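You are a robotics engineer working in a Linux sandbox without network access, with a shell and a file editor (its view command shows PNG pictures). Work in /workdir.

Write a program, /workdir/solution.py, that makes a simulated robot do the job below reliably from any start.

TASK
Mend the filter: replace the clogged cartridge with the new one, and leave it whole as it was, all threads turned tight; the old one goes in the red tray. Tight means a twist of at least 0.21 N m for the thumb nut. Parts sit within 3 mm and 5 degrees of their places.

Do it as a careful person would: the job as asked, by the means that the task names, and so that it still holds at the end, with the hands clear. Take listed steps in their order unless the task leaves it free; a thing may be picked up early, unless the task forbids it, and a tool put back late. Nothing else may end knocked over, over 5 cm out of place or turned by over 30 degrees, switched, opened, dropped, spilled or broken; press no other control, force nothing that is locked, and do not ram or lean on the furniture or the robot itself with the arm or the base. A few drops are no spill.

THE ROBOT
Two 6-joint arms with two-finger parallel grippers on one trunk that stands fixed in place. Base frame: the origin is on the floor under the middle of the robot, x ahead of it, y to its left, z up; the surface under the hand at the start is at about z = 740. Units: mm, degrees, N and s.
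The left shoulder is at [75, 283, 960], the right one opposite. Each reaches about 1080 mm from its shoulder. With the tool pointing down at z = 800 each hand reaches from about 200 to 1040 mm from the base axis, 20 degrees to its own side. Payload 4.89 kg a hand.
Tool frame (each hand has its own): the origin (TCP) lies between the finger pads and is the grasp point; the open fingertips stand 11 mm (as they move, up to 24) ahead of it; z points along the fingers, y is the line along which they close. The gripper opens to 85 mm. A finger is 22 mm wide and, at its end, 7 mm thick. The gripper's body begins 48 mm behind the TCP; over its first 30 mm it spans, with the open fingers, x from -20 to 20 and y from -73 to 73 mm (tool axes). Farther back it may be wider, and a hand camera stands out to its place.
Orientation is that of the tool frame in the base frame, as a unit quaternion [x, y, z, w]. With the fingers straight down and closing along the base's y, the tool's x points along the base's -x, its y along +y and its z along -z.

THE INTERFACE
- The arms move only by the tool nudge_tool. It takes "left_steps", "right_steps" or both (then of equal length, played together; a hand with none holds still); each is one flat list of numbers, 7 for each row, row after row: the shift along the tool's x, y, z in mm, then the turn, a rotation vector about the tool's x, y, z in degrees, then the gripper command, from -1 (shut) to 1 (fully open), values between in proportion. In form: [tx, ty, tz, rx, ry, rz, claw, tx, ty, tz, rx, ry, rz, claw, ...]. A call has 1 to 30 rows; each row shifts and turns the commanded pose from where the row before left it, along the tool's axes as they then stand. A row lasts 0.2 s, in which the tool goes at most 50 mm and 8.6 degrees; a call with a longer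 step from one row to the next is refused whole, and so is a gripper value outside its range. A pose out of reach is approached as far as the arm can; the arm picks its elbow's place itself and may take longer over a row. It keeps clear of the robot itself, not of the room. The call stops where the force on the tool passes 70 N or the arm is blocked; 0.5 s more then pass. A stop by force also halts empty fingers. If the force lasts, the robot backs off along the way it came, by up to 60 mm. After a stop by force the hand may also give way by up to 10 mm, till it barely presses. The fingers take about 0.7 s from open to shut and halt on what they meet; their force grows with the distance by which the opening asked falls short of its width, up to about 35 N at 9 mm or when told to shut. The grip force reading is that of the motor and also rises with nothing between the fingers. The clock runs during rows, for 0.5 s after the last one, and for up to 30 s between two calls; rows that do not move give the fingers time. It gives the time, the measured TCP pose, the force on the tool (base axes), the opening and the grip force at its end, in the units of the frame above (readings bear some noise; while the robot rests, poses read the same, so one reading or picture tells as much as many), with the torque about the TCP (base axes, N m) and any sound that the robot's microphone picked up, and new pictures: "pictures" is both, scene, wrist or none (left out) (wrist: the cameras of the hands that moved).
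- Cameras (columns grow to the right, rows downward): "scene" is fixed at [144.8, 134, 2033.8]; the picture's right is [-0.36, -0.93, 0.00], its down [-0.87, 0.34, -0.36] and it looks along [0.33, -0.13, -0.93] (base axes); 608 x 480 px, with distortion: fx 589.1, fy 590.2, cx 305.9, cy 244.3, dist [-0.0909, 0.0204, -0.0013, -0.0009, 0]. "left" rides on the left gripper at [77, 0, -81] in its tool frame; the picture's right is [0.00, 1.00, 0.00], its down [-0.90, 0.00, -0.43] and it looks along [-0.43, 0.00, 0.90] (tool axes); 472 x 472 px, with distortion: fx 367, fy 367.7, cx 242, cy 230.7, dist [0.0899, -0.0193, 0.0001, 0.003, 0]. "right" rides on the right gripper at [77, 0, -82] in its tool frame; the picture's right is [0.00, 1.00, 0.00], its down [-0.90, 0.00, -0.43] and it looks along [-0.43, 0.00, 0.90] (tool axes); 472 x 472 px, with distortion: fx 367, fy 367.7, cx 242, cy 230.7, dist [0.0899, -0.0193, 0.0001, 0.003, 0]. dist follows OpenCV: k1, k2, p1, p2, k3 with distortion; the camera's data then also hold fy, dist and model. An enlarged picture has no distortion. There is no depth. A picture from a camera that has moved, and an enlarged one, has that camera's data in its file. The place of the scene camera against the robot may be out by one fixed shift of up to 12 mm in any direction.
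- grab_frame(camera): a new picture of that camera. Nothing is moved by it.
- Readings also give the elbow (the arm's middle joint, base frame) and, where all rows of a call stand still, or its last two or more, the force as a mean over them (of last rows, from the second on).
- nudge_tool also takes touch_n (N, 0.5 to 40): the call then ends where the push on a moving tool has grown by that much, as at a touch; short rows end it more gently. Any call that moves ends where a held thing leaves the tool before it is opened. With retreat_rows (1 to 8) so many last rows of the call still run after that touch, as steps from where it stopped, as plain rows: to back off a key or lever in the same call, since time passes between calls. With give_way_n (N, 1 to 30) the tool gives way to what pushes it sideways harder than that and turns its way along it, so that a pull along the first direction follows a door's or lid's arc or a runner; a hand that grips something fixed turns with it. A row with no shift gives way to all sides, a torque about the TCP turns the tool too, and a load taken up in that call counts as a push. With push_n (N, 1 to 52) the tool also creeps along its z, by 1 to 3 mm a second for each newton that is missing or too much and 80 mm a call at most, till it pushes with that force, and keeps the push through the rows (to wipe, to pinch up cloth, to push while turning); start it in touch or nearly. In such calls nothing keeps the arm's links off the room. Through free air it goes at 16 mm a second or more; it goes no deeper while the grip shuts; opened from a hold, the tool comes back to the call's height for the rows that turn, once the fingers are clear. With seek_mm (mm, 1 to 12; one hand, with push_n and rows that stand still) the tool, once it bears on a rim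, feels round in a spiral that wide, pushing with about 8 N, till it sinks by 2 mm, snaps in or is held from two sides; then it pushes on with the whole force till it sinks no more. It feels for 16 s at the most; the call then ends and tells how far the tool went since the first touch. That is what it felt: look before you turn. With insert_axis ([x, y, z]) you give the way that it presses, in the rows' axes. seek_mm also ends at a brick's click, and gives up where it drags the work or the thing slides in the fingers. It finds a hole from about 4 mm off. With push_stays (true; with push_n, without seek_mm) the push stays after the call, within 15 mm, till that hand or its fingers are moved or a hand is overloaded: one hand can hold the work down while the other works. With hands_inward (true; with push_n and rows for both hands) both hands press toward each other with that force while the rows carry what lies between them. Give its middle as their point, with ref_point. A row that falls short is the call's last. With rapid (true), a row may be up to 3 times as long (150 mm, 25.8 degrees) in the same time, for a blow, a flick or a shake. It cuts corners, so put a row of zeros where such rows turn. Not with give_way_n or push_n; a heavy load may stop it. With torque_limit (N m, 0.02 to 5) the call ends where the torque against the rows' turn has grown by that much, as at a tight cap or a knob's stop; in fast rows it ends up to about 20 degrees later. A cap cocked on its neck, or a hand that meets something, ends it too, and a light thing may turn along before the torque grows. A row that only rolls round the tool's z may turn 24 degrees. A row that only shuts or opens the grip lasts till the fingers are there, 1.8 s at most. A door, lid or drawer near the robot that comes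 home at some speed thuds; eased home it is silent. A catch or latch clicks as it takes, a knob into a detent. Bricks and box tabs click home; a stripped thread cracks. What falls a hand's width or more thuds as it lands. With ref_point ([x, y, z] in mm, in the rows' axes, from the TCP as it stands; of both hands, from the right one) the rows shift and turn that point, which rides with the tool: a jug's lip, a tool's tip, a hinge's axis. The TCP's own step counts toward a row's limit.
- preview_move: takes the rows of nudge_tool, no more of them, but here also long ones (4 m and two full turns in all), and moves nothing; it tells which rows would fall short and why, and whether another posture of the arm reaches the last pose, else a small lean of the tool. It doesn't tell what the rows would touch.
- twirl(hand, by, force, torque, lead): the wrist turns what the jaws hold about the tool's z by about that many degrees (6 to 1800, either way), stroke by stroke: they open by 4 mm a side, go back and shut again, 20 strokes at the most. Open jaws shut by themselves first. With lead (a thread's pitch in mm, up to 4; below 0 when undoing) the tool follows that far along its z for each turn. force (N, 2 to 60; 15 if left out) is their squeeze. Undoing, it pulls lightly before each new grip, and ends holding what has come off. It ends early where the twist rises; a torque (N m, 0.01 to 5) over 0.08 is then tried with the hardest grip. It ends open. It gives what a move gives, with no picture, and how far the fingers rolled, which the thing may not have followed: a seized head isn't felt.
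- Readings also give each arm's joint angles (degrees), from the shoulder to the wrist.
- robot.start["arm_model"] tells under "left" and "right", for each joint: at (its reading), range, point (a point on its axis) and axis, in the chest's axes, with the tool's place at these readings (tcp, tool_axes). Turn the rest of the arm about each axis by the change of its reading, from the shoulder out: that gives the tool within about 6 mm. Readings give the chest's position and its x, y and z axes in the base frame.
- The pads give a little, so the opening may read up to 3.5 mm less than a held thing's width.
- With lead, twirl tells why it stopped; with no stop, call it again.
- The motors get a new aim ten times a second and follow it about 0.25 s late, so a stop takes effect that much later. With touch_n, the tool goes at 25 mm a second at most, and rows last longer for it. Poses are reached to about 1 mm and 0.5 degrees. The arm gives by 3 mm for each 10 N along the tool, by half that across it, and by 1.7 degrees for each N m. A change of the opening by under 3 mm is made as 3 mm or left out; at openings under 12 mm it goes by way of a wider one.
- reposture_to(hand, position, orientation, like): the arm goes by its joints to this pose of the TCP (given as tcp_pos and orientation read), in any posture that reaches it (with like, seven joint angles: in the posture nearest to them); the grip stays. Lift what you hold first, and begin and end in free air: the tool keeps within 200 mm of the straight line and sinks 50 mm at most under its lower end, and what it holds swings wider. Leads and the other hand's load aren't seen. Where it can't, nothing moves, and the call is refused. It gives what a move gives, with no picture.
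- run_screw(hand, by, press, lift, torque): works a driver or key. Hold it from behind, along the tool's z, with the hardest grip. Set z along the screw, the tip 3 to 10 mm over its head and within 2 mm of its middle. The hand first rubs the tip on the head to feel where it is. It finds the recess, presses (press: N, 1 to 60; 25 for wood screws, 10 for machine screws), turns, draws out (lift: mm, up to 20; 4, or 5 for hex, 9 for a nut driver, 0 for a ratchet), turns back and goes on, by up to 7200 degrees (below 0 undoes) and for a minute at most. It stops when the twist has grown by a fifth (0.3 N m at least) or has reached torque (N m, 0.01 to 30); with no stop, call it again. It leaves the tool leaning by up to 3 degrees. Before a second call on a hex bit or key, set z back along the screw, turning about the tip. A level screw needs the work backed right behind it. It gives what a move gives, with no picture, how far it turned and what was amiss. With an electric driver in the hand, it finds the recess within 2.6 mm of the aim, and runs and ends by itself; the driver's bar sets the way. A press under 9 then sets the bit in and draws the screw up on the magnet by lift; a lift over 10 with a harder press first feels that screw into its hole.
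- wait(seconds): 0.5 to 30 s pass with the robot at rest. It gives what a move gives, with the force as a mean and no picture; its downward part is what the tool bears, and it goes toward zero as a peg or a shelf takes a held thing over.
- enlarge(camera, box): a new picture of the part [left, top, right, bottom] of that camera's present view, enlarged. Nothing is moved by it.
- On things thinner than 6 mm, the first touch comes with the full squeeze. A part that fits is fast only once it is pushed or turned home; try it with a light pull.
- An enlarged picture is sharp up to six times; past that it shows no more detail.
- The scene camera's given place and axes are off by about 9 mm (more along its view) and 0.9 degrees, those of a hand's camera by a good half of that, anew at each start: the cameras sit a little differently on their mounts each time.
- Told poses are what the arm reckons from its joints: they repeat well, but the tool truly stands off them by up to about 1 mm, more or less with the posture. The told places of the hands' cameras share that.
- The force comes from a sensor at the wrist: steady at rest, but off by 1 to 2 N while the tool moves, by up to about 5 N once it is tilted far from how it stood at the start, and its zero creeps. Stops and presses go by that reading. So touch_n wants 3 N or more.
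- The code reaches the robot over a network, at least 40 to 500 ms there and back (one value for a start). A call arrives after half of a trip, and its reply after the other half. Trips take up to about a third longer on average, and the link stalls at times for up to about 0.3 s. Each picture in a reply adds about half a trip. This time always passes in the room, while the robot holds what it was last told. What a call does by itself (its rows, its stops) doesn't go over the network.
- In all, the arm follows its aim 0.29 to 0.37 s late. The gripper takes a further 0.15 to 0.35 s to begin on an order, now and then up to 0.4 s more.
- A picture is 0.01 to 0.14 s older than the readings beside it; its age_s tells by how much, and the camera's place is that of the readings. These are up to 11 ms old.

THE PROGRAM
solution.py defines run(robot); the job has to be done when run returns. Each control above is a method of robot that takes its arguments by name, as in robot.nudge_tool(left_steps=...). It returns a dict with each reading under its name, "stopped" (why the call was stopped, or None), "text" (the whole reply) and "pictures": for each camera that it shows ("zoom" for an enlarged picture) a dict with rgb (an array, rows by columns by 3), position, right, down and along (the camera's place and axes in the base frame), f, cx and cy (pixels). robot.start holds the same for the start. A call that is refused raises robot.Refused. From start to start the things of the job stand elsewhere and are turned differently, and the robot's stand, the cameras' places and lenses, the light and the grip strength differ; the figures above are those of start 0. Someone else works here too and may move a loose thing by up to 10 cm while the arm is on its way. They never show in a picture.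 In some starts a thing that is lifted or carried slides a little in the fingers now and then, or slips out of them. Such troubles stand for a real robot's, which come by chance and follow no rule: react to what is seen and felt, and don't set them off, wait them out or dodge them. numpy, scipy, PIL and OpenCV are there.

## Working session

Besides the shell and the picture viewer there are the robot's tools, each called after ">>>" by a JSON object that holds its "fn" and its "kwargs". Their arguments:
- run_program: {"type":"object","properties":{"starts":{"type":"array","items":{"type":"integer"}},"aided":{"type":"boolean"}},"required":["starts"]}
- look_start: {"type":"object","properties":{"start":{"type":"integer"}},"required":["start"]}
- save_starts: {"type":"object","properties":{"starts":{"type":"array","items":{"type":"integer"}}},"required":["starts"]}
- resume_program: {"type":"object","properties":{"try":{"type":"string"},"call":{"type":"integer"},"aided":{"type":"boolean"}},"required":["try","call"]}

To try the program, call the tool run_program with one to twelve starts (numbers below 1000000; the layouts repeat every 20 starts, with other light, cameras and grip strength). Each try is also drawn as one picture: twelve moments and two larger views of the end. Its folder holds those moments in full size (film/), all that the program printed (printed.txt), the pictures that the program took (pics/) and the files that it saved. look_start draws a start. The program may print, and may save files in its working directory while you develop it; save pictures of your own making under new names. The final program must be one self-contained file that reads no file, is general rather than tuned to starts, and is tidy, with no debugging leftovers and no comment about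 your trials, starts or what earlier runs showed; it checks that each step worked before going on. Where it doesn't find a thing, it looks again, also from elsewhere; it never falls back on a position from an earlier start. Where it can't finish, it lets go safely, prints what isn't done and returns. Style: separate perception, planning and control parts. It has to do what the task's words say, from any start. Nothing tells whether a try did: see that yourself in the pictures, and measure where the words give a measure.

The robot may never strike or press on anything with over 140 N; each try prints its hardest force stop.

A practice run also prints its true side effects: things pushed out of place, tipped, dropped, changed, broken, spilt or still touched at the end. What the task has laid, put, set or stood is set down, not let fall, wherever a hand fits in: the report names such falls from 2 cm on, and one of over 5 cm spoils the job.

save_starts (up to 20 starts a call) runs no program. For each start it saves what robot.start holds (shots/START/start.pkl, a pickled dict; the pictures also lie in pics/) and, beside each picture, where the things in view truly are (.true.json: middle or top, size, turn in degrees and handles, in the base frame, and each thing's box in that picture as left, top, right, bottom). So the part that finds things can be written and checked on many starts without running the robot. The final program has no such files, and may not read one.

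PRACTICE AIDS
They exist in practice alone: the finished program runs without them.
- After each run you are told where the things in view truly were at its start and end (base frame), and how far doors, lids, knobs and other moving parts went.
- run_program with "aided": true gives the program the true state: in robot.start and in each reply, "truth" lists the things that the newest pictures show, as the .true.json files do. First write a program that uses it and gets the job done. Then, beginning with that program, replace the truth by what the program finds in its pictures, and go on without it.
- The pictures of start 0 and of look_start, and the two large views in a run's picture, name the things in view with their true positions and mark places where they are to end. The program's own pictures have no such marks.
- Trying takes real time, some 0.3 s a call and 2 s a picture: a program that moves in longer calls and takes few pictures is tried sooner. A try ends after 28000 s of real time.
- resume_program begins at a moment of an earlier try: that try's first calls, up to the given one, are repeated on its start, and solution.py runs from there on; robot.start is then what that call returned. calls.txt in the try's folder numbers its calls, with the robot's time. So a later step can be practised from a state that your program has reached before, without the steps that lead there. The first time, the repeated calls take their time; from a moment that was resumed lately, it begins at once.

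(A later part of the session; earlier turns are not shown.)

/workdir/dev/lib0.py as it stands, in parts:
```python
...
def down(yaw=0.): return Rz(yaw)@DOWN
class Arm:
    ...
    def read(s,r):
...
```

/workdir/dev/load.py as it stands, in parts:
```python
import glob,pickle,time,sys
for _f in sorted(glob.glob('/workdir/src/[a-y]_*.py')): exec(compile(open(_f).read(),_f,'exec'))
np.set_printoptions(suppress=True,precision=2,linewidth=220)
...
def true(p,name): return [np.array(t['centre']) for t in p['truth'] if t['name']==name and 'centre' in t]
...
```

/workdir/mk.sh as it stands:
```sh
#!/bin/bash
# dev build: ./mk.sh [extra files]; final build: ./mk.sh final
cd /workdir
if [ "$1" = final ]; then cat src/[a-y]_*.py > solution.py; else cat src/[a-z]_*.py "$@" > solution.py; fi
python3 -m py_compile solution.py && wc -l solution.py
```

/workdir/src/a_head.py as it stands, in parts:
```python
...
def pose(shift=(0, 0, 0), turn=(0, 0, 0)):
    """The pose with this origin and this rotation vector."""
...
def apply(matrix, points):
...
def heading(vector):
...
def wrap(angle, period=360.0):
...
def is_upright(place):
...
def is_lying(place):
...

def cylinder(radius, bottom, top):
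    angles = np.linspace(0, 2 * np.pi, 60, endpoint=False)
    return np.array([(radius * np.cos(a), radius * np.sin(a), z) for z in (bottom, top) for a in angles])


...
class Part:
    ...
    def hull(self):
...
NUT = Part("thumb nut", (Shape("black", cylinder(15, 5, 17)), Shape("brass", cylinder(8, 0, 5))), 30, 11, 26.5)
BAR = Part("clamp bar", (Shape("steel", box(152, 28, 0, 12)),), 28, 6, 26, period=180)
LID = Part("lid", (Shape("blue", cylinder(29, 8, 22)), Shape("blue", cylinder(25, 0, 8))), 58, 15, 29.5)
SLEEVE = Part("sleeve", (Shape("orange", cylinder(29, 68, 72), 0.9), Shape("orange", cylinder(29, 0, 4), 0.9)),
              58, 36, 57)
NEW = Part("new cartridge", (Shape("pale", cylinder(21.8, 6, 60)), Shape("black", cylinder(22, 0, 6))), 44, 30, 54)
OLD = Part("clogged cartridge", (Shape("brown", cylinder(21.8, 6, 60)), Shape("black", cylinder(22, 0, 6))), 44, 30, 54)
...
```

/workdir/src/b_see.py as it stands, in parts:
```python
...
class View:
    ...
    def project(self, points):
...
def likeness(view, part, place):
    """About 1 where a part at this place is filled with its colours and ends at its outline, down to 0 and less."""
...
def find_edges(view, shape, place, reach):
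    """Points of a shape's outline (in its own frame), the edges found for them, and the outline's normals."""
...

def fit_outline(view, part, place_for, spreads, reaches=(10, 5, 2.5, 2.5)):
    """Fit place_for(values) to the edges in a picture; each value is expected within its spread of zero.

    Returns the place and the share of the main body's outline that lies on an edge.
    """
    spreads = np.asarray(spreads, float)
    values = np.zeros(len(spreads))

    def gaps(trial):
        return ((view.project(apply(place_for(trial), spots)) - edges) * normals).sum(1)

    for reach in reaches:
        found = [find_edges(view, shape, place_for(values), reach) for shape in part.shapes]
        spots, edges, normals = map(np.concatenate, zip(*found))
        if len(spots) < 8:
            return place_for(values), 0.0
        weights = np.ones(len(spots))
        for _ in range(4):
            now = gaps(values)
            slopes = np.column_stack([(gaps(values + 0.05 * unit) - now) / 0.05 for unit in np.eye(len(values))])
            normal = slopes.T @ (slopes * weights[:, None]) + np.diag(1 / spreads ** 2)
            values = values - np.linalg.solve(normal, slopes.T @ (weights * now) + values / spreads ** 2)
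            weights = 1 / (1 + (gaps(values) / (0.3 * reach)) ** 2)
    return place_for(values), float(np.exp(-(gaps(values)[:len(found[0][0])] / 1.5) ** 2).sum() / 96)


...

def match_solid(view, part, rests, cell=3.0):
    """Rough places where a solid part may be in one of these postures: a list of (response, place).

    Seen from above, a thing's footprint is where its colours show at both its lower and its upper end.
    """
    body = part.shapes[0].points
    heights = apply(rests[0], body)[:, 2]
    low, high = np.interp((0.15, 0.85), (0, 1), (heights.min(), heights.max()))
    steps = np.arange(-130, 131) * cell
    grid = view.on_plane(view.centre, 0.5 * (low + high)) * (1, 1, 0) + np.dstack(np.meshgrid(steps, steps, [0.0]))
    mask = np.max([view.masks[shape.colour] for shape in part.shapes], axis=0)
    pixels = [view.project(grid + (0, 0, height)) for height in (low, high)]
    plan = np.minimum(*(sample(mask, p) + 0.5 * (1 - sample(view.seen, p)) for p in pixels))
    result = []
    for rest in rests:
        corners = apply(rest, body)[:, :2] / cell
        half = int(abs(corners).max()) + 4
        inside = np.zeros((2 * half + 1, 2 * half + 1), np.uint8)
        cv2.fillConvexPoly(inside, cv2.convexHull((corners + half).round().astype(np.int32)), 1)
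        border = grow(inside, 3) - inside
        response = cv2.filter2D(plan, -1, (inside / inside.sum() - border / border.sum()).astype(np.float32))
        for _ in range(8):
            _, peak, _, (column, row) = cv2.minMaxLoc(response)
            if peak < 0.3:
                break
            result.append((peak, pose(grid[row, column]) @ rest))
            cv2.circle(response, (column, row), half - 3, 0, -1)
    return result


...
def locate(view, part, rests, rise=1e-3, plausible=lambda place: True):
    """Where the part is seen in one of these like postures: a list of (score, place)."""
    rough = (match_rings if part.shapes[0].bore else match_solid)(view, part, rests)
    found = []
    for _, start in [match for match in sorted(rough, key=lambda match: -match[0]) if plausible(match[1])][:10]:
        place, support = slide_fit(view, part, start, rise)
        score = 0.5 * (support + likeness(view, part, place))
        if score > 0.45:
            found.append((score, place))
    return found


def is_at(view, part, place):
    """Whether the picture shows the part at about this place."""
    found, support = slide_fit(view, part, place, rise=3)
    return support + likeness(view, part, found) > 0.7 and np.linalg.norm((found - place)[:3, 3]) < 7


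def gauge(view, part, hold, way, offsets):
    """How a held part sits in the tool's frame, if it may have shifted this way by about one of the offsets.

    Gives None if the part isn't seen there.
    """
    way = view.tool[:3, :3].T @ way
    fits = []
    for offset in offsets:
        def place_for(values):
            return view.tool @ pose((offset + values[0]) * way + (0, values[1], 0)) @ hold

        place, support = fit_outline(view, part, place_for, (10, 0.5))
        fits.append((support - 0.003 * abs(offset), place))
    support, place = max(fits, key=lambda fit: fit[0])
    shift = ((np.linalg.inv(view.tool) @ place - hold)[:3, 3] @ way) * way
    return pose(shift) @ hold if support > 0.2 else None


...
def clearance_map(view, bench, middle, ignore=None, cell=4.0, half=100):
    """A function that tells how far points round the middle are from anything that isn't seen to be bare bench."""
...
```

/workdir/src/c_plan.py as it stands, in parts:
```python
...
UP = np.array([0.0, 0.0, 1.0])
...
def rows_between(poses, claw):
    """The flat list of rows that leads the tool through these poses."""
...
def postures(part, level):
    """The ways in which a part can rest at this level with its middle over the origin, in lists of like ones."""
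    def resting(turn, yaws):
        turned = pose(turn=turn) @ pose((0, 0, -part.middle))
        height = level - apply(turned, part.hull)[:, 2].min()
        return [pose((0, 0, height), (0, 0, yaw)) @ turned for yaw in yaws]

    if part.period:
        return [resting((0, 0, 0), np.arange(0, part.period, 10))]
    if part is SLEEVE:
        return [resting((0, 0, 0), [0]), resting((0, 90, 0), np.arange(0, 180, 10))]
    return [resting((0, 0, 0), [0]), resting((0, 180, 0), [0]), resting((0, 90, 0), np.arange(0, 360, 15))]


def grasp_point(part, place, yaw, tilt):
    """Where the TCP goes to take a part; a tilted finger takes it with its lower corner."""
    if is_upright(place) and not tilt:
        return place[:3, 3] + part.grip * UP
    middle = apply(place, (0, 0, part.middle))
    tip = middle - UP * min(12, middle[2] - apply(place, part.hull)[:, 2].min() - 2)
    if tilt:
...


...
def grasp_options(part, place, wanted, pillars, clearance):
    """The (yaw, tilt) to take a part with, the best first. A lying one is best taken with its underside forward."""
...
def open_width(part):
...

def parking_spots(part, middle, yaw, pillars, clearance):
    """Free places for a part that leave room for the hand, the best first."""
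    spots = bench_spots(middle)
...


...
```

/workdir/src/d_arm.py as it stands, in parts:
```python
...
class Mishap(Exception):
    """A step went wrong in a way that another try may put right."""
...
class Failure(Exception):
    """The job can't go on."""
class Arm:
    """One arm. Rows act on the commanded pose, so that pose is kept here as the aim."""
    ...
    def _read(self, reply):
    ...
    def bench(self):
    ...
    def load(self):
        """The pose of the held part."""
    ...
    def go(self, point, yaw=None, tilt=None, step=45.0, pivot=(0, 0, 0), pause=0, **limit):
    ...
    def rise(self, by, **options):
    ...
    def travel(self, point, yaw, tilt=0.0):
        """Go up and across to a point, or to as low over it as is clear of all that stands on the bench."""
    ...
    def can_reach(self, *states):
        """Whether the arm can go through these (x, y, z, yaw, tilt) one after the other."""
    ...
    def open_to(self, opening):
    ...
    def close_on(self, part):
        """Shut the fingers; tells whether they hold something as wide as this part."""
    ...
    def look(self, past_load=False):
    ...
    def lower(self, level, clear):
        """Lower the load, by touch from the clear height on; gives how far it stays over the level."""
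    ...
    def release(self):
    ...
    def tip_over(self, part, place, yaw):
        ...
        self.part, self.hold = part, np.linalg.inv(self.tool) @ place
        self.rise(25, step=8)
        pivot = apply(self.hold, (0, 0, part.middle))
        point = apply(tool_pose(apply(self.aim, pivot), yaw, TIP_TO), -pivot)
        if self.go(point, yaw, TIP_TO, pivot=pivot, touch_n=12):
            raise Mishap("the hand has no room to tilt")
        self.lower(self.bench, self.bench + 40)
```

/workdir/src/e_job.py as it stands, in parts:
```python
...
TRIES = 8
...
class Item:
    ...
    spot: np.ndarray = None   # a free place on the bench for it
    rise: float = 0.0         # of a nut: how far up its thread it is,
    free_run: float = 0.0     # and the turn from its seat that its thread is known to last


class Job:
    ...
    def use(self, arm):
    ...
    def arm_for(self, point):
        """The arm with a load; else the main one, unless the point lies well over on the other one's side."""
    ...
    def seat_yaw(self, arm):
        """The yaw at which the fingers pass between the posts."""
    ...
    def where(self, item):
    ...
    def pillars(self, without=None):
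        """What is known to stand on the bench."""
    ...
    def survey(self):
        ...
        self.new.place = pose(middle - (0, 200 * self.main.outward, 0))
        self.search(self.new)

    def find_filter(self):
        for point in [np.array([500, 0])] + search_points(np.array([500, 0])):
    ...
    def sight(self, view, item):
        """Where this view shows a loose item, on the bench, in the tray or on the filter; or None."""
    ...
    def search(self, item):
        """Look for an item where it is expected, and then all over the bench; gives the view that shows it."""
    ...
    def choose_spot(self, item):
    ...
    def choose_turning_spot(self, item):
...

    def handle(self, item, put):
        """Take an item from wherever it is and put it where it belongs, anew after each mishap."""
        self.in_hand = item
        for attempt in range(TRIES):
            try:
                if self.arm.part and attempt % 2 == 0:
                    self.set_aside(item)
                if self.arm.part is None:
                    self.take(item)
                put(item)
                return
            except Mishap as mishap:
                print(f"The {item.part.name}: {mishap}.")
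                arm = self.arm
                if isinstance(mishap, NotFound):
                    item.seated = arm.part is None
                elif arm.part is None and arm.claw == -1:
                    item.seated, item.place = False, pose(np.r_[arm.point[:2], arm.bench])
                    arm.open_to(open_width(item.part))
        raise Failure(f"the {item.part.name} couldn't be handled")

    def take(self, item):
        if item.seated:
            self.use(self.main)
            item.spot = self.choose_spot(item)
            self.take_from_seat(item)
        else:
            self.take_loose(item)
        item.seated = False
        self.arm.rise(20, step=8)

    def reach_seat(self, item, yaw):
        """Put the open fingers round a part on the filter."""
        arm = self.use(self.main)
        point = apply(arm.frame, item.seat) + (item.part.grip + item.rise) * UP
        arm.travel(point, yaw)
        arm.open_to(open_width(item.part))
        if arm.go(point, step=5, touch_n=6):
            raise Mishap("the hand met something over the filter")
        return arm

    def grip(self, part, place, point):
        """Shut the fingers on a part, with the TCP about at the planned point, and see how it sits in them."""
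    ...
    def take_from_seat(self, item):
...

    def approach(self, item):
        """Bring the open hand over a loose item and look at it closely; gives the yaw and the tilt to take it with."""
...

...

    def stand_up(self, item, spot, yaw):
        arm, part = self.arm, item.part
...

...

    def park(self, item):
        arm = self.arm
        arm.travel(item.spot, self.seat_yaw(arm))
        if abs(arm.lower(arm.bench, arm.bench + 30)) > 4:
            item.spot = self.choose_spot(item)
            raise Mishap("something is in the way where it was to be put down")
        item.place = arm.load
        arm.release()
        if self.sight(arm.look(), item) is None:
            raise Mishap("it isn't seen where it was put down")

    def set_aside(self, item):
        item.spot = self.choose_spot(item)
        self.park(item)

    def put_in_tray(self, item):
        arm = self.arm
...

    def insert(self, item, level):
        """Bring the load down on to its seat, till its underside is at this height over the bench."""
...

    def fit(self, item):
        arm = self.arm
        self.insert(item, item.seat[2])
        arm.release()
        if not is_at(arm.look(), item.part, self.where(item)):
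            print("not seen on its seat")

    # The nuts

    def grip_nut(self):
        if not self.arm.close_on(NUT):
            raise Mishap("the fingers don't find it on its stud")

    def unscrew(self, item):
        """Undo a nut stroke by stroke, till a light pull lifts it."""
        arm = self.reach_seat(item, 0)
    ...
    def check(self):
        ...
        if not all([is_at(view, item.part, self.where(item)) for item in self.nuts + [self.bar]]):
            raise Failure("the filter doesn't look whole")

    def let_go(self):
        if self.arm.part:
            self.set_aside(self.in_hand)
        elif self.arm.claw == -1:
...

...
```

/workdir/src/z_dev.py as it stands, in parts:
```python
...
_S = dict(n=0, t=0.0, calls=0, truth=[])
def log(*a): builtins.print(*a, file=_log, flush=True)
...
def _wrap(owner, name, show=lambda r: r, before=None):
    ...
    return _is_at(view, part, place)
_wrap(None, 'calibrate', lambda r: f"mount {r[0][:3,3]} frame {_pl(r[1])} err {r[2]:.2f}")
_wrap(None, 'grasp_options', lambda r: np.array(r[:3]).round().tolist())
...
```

View /workdir/v1.png

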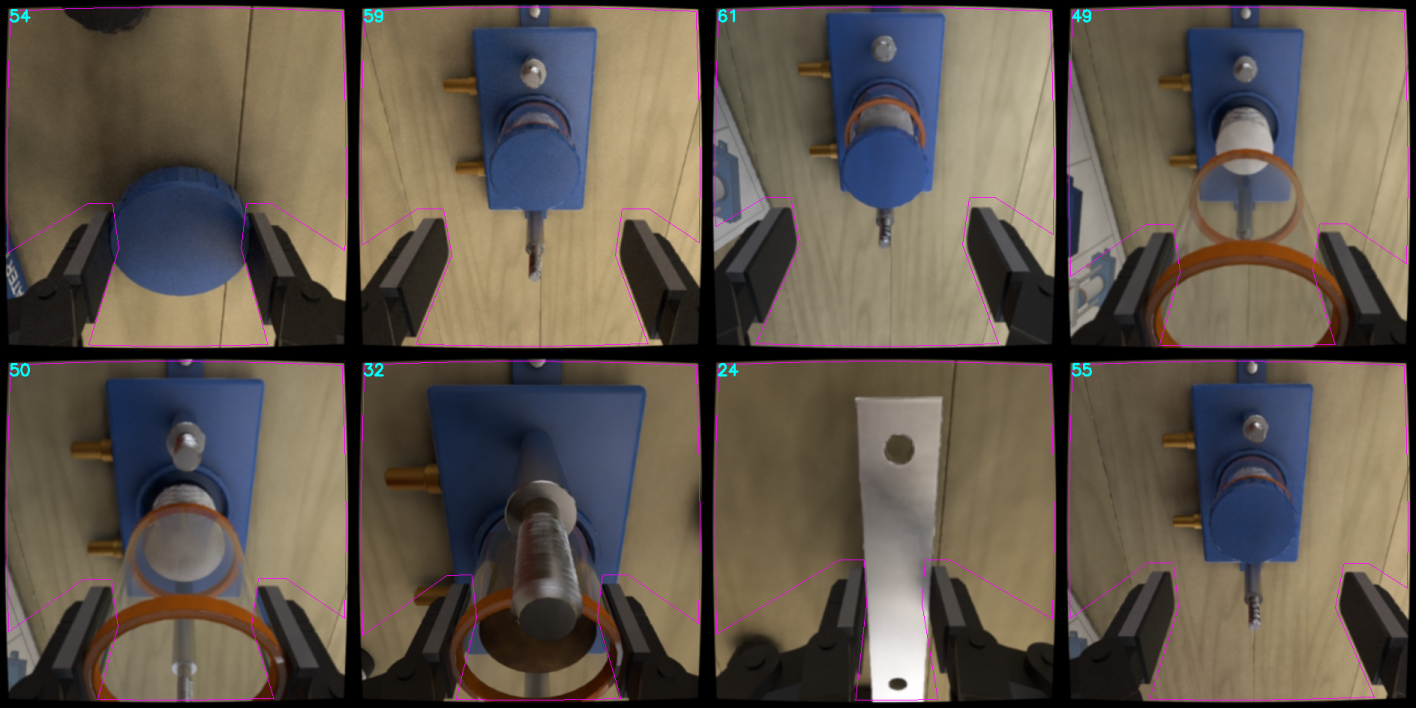

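View /workdir/v.png

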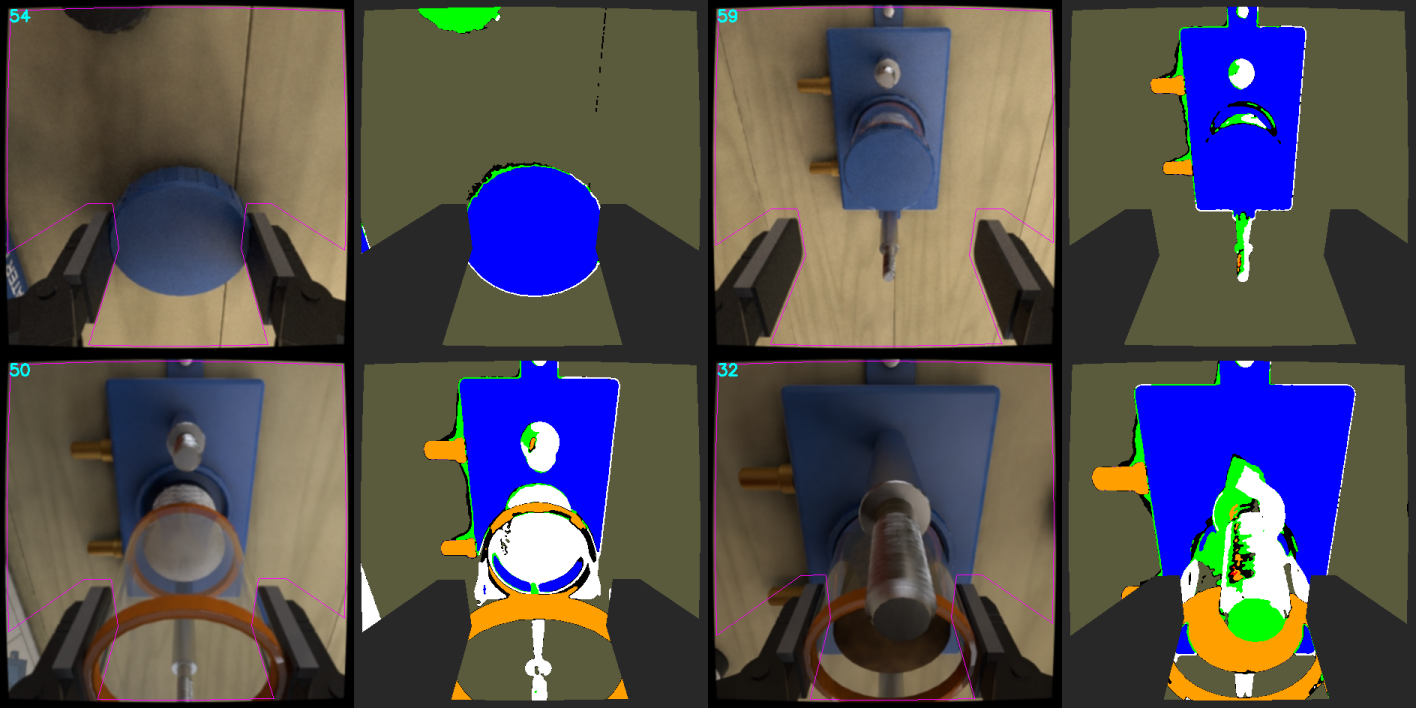

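```bash
cd /workdir && cat > dev/ed.py <<'EOF'
def sub(path, old, new):
    s=open(path).read(); assert s.count(old)==1,(path,old[:60],s.count(old)); open(path,'w').write(s.replace(old,new))
def between(path, a, b, new):
    s=open(path).read(); i=s.index(a); j=s.index(b,i) if b else len(s); open(path,'w').write(s[:i]+new+s[j:])
A,B,C,D,J,Z=('/workdir/src/'+n+'.py' for n in ('a_head','b_see','c_plan','d_arm','e_job','z_dev'))
EOF
PYTHONPATH=dev python3 - <<'EOF'
from ed import *
between(B,'def fit_outline','def match_solid','''def fit_outline(view, part, place_for, spreads):
    """Fit place_for(values) to the edges in a picture; each value is expected within its spread of zero.

    Returns the place and, for each shape, the share of its outline that lies on an edge.
    """
    spreads = np.asarray(spreads, float)
    values = np.zeros(len(spreads))
    unit = max(1.0, 0.5 * view.focal[0] / np.linalg.norm((place_for(values) - view.camera)[:3, 3]))

    def gaps(trial):
        return ((view.project(apply(place_for(trial), spots)) - edges) * normals).sum(1)

    for reach in unit * np.array([10, 5, 2.5, 2.5]):
        found = [find_edges(view, shape, place_for(values), reach) for shape in part.shapes]
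        spots, edges, normals = map(np.concatenate, zip(*found))
        if len(spots) < 8:
            return place_for(values), [0.0]
        weights = np.ones(len(spots))
        for _ in range(4):
            now = gaps(values)
            slopes = np.column_stack([(gaps(values + step) - now) / 0.05 for step in 0.05 * np.eye(len(values))])
            normal = slopes.T @ (slopes * weights[:, None]) + np.diag(1 / spreads ** 2)
            values = values - np.linalg.solve(normal, slopes.T @ (weights * now) + values / spreads ** 2)
            weights = 1 / (1 + (gaps(values) / (0.3 * reach)) ** 2)
    agrees = np.split(np.exp(-(gaps(values) / (1.5 * unit)) ** 2), np.cumsum([len(each[0]) for each in found[:-1]]))
    return place_for(values), [float(each.sum() / 96) for each in agrees]


def slide_fit(view, part, place, rise=1e-3):
    """Fit a part that is free to slide and turn on its support; rise is how unsure its height is.

    Returns a score, which is 1 for a perfect match, and the place.
    """
    middle = apply(place, (0, 0, part.middle))

    def place_for(values):
        return pose(middle + values[:3], (0, 0, values[3])) @ pose(-middle) @ place

    found, supports = fit_outline(view, part, place_for, (20, 20, rise, 20 if part.period or is_lying(place) else 1e-3))
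    return 0.5 * (supports[0] + likeness(view, part, found)), found


''')
between(B,'    found = []\n    for _, start','def gauge','''    starts = [place for _, place in sorted(rough, key=lambda match: -match[0]) if plausible(place)]
    return [slide_fit(view, part, start, rise) for start in starts[:10]]


def is_at(view, part, place):
    """Whether the picture shows the part at about this place."""
    score, found = slide_fit(view, part, place)
    return score > 0.35 and np.linalg.norm((found - place)[:3, 3]) < 4.5


''')
sub(B,'''        place, support = fit_outline(view, part, place_for, (10, 0.5))
        fits.append((support - 0.003 * abs(offset), place))''','''        place, supports = fit_outline(view, part, place_for, (10, 0.5))
        fits.append((max(supports) - 0.003 * abs(offset), place))''')
sub(A,'''def cylinder(''','''def turned_over(part, place):
    """The pose of a part that takes up the same room upside down."""
    return place @ pose((0, 0, part.hull[:, 2].max()), (0, 180, 0))


def cylinder(''')
between(C,'    if part is SLEEVE:','def grasp_point','''    if part in (SLEEVE, LID):  # these look the same either way up
        return [resting((0, 0, 0), [0]), resting((0, 90, 0), np.arange(0, 180, 10))]
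    return [resting((0, 0, 0), [0]), resting((0, 180, 0), [0]), resting((0, 90, 0), np.arange(0, 360, 15))]


''')
sub(D,'''        self.rise(25, step=8)
        pivot = apply(self.hold, (0, 0, part.middle))
''','''        pivot = apply(self.hold, (0, 0, part.middle))
        swing = np.linalg.norm(part.hull - (0, 0, part.middle), axis=1).max()
        self.rise(self.bench + swing + 15 - apply(self.aim, pivot)[2], step=8)
''')
between(J,'    def handle','    def reach_seat','''    def handle(self, item, put):
        """Take an item from wherever it is and put it where it belongs, anew after each mishap."""
        self.in_hand = item
        for attempt in range(TRIES):
            try:
                if self.arm.part is None:
                    self.take(item)
                if put != self.park and item.in_doubt:
                    self.park(item)
                    self.take(item)
                put(item)
                return
            except Mishap as mishap:
                print(f"The {item.part.name}: {mishap}.")
                self.recover(item, mishap)
        raise Failure(f"the {item.part.name} couldn't be handled")

    def recover(self, item, mishap):
        """Work out where to go on from."""
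        arm = self.arm
        item.setbacks += 1
        if arm.part is None and arm.claw == -1:
            item.seated, item.place = False, pose(np.r_[arm.point[:2], arm.bench])
            arm.open_to(open_width(item.part))
        elif arm.part is None and isinstance(mishap, NotFound):
            item.seated = True
        item.in_doubt = item.seated or arm.part is not None

    def take(self, item):
        if not item.seated:
            self.take_loose(item)
        if item.seated:
            self.use(self.main)
            if item.spot is None:
                item.spot = self.choose_spot(item)
            self.take_from_seat(item)
            item.seated = False
        self.arm.rise(20, step=8)

''')
sub(J,"for attempt in range(TRIES):","for _ in range(TRIES):")
sub(J,'''        arm.travel(point, yaw)
        arm.open_to(open_width(item.part))
        if arm.go(point, step=5, touch_n=6):
            raise Mishap("the hand met something over the filter")''','''        arm.travel(point, yaw)
        arm.open_to(open_width(item.part) + 10)
        if arm.go(point, step=5, touch_n=6):
            raise Mishap("the hand met something over the filter")''')
sub(J,'''    rise: float = 0.0 ''','''    in_doubt: bool = False    # it has to be put down and taken afresh before it is fitted
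    setbacks: int = 0
    rise: float = 0.0 ''')
between(J,'    def approach','    def stand_up','''    def approach(self, item, view):
        """Bring the open hand over a loose item and look at it closely; gives the yaw and the tilt to take it with."""
        part = item.part
        arm = self.use(self.arm_for(item.place[:3, 3]))
        clearance = clearance_map(view, arm.bench, item.place[:3, 3], ignore=apply(item.place, part.hull))
        for _ in range(3):
            rough = item.place
            options = grasp_options(part, rough, self.seat_yaw(arm), self.pillars(item), clearance)
            yaw, tilt = next((option for option in options[:8]
                              if arm.can_reach((*grasp_point(part, rough, *option), *option))), options[0])
            point = grasp_point(part, rough, yaw, tilt)
            arm.travel(point, yaw, tilt)
            arm.open_to(open_width(part))
            if arm.go(point + 75 * UP, step=5, touch_n=6):
                raise Mishap("the hand met something on its way down")
            place = self.sight(arm.look(), item)
            if place is None:
                raise Mishap("it isn't where it was seen")
            item.place = place
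            if np.linalg.norm(grasp_point(part, place, yaw, tilt) - point) < 15 and is_lying(place) == is_lying(rough):
                if is_lying(place) or part.period:
                    axis = heading(place[:3, 2 if is_lying(place) else 0])
                    yaw += wrap(axis - yaw, 180)
                if part is LID and is_upright(place):
                    self.feel_lid(yaw, tilt)
                return yaw, tilt
        raise Mishap("it doesn't stay in one place")

    def descend(self, point, yaw, tilt):
        arm = self.arm
        arm.go(np.r_[point[:2], arm.point[2]], yaw, tilt, step=10)
        if arm.go(point, step=5, touch_n=6):
            raise Mishap("the hand met something on its way down")

    def feel_lid(self, yaw, tilt):
        """Pinch the lid at its very top: if it is narrow there, it lies upside down."""
        arm, place = self.arm, self.lid.place
        self.descend(grasp_point(LID, place, yaw, tilt) + (14 if tilt else 7.5) * UP, yaw, tilt)
        if not arm.close_on(LID):
            if arm.opening < LID.width - 13:
                raise Mishap("the fingers missed it")
            self.lid.place = turned_over(LID, place)
        arm.open_to(open_width(LID))

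    def pick(self, item, yaw, tilt):
        point = grasp_point(item.part, item.place, yaw, tilt)
        self.descend(point, yaw, tilt)
        self.grip(item.part, item.place, point)

    def take_loose(self, item):
        """Take an item from where it is seen, unless that is its seat.

        One that has toppled, or that is hemmed in, is first stood up in the open.
        """
        for _ in range(5):
            view = self.search(item)
            if np.linalg.norm(item.place[:2, 3] - apply(self.arm.frame, item.seat)[:2]) < 6 and is_upright(item.place):
                item.seated = item.in_doubt = True
                return
            yaw, tilt = self.approach(item, view)
            if is_upright(item.place) and not tilt:
                item.in_doubt = item.place[2, 3] > self.arm.bench + 10
                self.pick(item, yaw, tilt)
                return
            print(f"The {item.part.name} has to be stood up.")
            spot, turning_yaw = self.choose_turning_spot(item)
            self.pick(item, *self.approach(item, self.search(item)))
            self.stand_up(item, spot, turning_yaw)
        raise Mishap("it doesn't stand up")

''')
between(J,'    def park','    def put_in_tray','''    def park(self, item):
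        arm, yaw = self.arm, self.seat_yaw(self.arm)
        if item.spot is None or not arm.can_reach((*item.spot + item.part.grip * UP, yaw, 0)):
            item.spot = self.choose_spot(item)
        arm.travel(item.spot, yaw)
        if arm.lower(arm.bench, arm.bench + 80) > 6:
            item.spot = None
            raise Mishap("something is in the way where it was to be put down")
        item.place = arm.load
        arm.release()
        if self.sight(arm.look(), item) is None:
            raise Mishap("it isn't seen where it was put down")

''')
sub(J,"            self.set_aside(self.in_hand)","            self.park(self.in_hand)")
sub(J,"        self.search(self.new)\n","        self.search(self.new)\n        self.new.spot = self.new.place[:3, 3]\n")
between(J,'    def fit(self','    # The nuts','''    def fit(self, item):
        self.insert(item, item.seat[2])
        self.arm.release()
        if not self.are_seated(item):
            print("not seen on its seat")

    def are_seated(self, *items):
        """Look at the filter from the front, where its parts stand out against the bench."""
        arm = self.arm
        arm.travel(arm.frame[:3, 3] - (45, 0, 0), 0)
        arm.open_to(85)
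        view = arm.look()
        return all([is_at(view, item.part, self.where(item)) for item in items])

''')
between(J,'''        arm = self.use(self.main)
        arm.travel(arm.frame[:3, 3] + 210''','''            raise Failure("the filter doesn't look''','''        self.use(self.main)
        if not self.are_seated(self.bar, *self.nuts):
''')
between(Z,'def is_at','_wrap(None, \'calibrate\'','''def is_at(view, part, place):
    score, found = slide_fit(view, part, place)
    log(f'  = is_at {part.name} score {score:.2f} off {(found - place)[:3, 3]}')
    return _is_at(view, part, place)
''')
EOF
cat > dev/x3.py <<'EOF'

# dev: injected drops
import random
_D = dict(left=None, item=None)
_NAMES = {'lid': 'filter lid', 'sleeve': 'clear sleeve'}
DROP_P = globals().get('DROP_P', 0.6)
_handle = Job.handle
def _h(self, item, put):
    if 'rng' not in _D: _D['rng'] = random.Random(int(self.left.frame[0, 3] * 1000 + self.new.place[1, 3] * 77))
    r = _D['rng']
    _D['left'] = r.uniform(10, 380) if r.random() < DROP_P else None
    _D['job'] = self
    _handle(self, item, put)
Job.handle = _h
_nudge0 = Arm._nudge
def _nd(s, poses, **options):
    if s.part and _D['left'] is not None and not options:
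        prev = s.aim
        for k, p in enumerate(poses):
            _D['left'] -= np.linalg.norm((p - prev)[:3, 3]); prev = p
            if _D['left'] < 0:
                _D['left'] = None
                part = s.part; way = [s.aim] + list(poses[:k + 3])
                rows = np.array(rows_between(way, -1.0)).reshape(-1, 7); rows[max(0, k - 1):, 6] = (part.width + 8) / 42.5 - 1
                s._read(s.robot.nudge_tool(**{f"{s.side}_steps": rows.ravel().tolist()}))
                s.robot.wait(seconds=2); s.robot.grab_frame(camera='scene')
                T = [t for t in _S['last'].get('truth', []) if t['name'] == _NAMES.get(part.name, part.name) and 'centre' in t]
                rel = lambda p: np.round(np.array(p) - s.frame[:3, 3]).astype(int).tolist()
                log('DROP', part.name, 'from', rel(s.load[:3, 3]), '->', [(rel(t['centre']), t['tilt']) for t in T])
                s.part, s.aim = None, s.tool.copy()
                raise Mishap("DROPPED")
    return _nudge0(s, poses, **options)
Arm._nudge = _nd
def print(*a):
    log('##', *a)
    if 'Stopped' in str(a[0]) or 'mended' in str(a[0]) or 'Error' in str(a[0]): builtins.print(f"[{_S['t']:.0f}]", str(a[0])[-900:] if 'Error' in str(a[0]) else str(a[0])[:130])
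EOF
./mk.sh dev/x3.py && cd dev && python3 t_cal.py 2>&1 | tail -3 && cat > g2.py <<'EOF'
# re-run the gauge on logged views
from load import *
import re,collections
NAMES={'lid':'filter lid','sleeve':'clear sleeve'}; P={p.name:p for p in (NUT,BAR,LID,SLEEVE,NEW,OLD)}
S=collections.defaultdict(list); N=collections.defaultdict(list)
for d in sorted(glob.glob(f'/workdir/runs/{sys.argv[1]}_start*')):
    last=None
    for l in open(d+'/log.txt'):
        m=re.search(r'VIEW v(\d+)',l)
        if m: last=m.group(1)
        m=re.match(r'  = gauge (.*) was \[(.*?)\] now (None|\[(.*?)\])',l)
        if m:
            name=m.group(1); part=P[name]; v=view(f'{d}/v{last}'); h=np.array(m.group(2).split(),float)
            T=true(v.p,NAMES.get(name,name))
            if not T or v.tool[2,2]>-.999 or h[2]<10: continue
            hold=pose(h,(0,180,0)); r=gauge(v,part,hold,-UP,(0,6,12,18))
            if r is None: N[name].append(d[-7:].split('t')[-1]+'/'+last); continue
            pt=apply(v.tool@r,(0,0,part.hull[:,2].max()/2)); e=min((pt-t for t in T),key=np.linalg.norm); S[name].append(e)
            if abs(e).max()>3: print(d[-12:],last,name,e)
for k,v in S.items(): v=np.array(v); print(k,len(v),'median',np.median(v,0),'mad',1.48*np.median(abs(v-np.median(v,0)),0),'None:',N[k])
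EOF
python3 g2.py 014
```

```text
1443 solution.py
start23 left 5 err 0.12 d [-0.5  -0.33] yaw 90.41 mount [-3.52  3.5  -3.6 ] [0.31 0.56 0.29] 0.2s
start24 right 5 err 0.30 d [ 0.4 -0.3] yaw 89.68 mount [-1.47  0.2   1.8 ] [-0.19  0.19  0.12] 0.2s
start24 left 5 err 0.24 d [ 0.52 -0.49] yaw 89.62 mount [ 2.74 -0.3  -6.6 ] [0.11 0.14 0.05] 0.2s
s/014_start5 024 clamp bar [ 0.73 -0.32 -3.64]
thumb nut 81 median [ 0.   -0.18 -0.25] mad [0.41 0.67 0.68] None: []
clamp bar 76 median [ 0.01  0.15 -1.4 ] mad [0.34 0.62 0.89] None: []
lid 43 median [ 0.02 -0.81 -0.83] mad [0.3  0.8  0.69] None: []
sleeve 55 median [ 0.07 -0.11 -0.1 ] mad [0.44 0.62 0.62] None: ['11/032', '4/032', '7/032', '8/034', '9/032']
clogged cartridge 23 median [-0.32 -0.1  -0.42] mad [1.01 0.45 0.79] None: ['4/036']
new cartridge 39 median [ 0.03 -0.56 -0.46] mad [0.34 1.1  0.4 ] None: []
```

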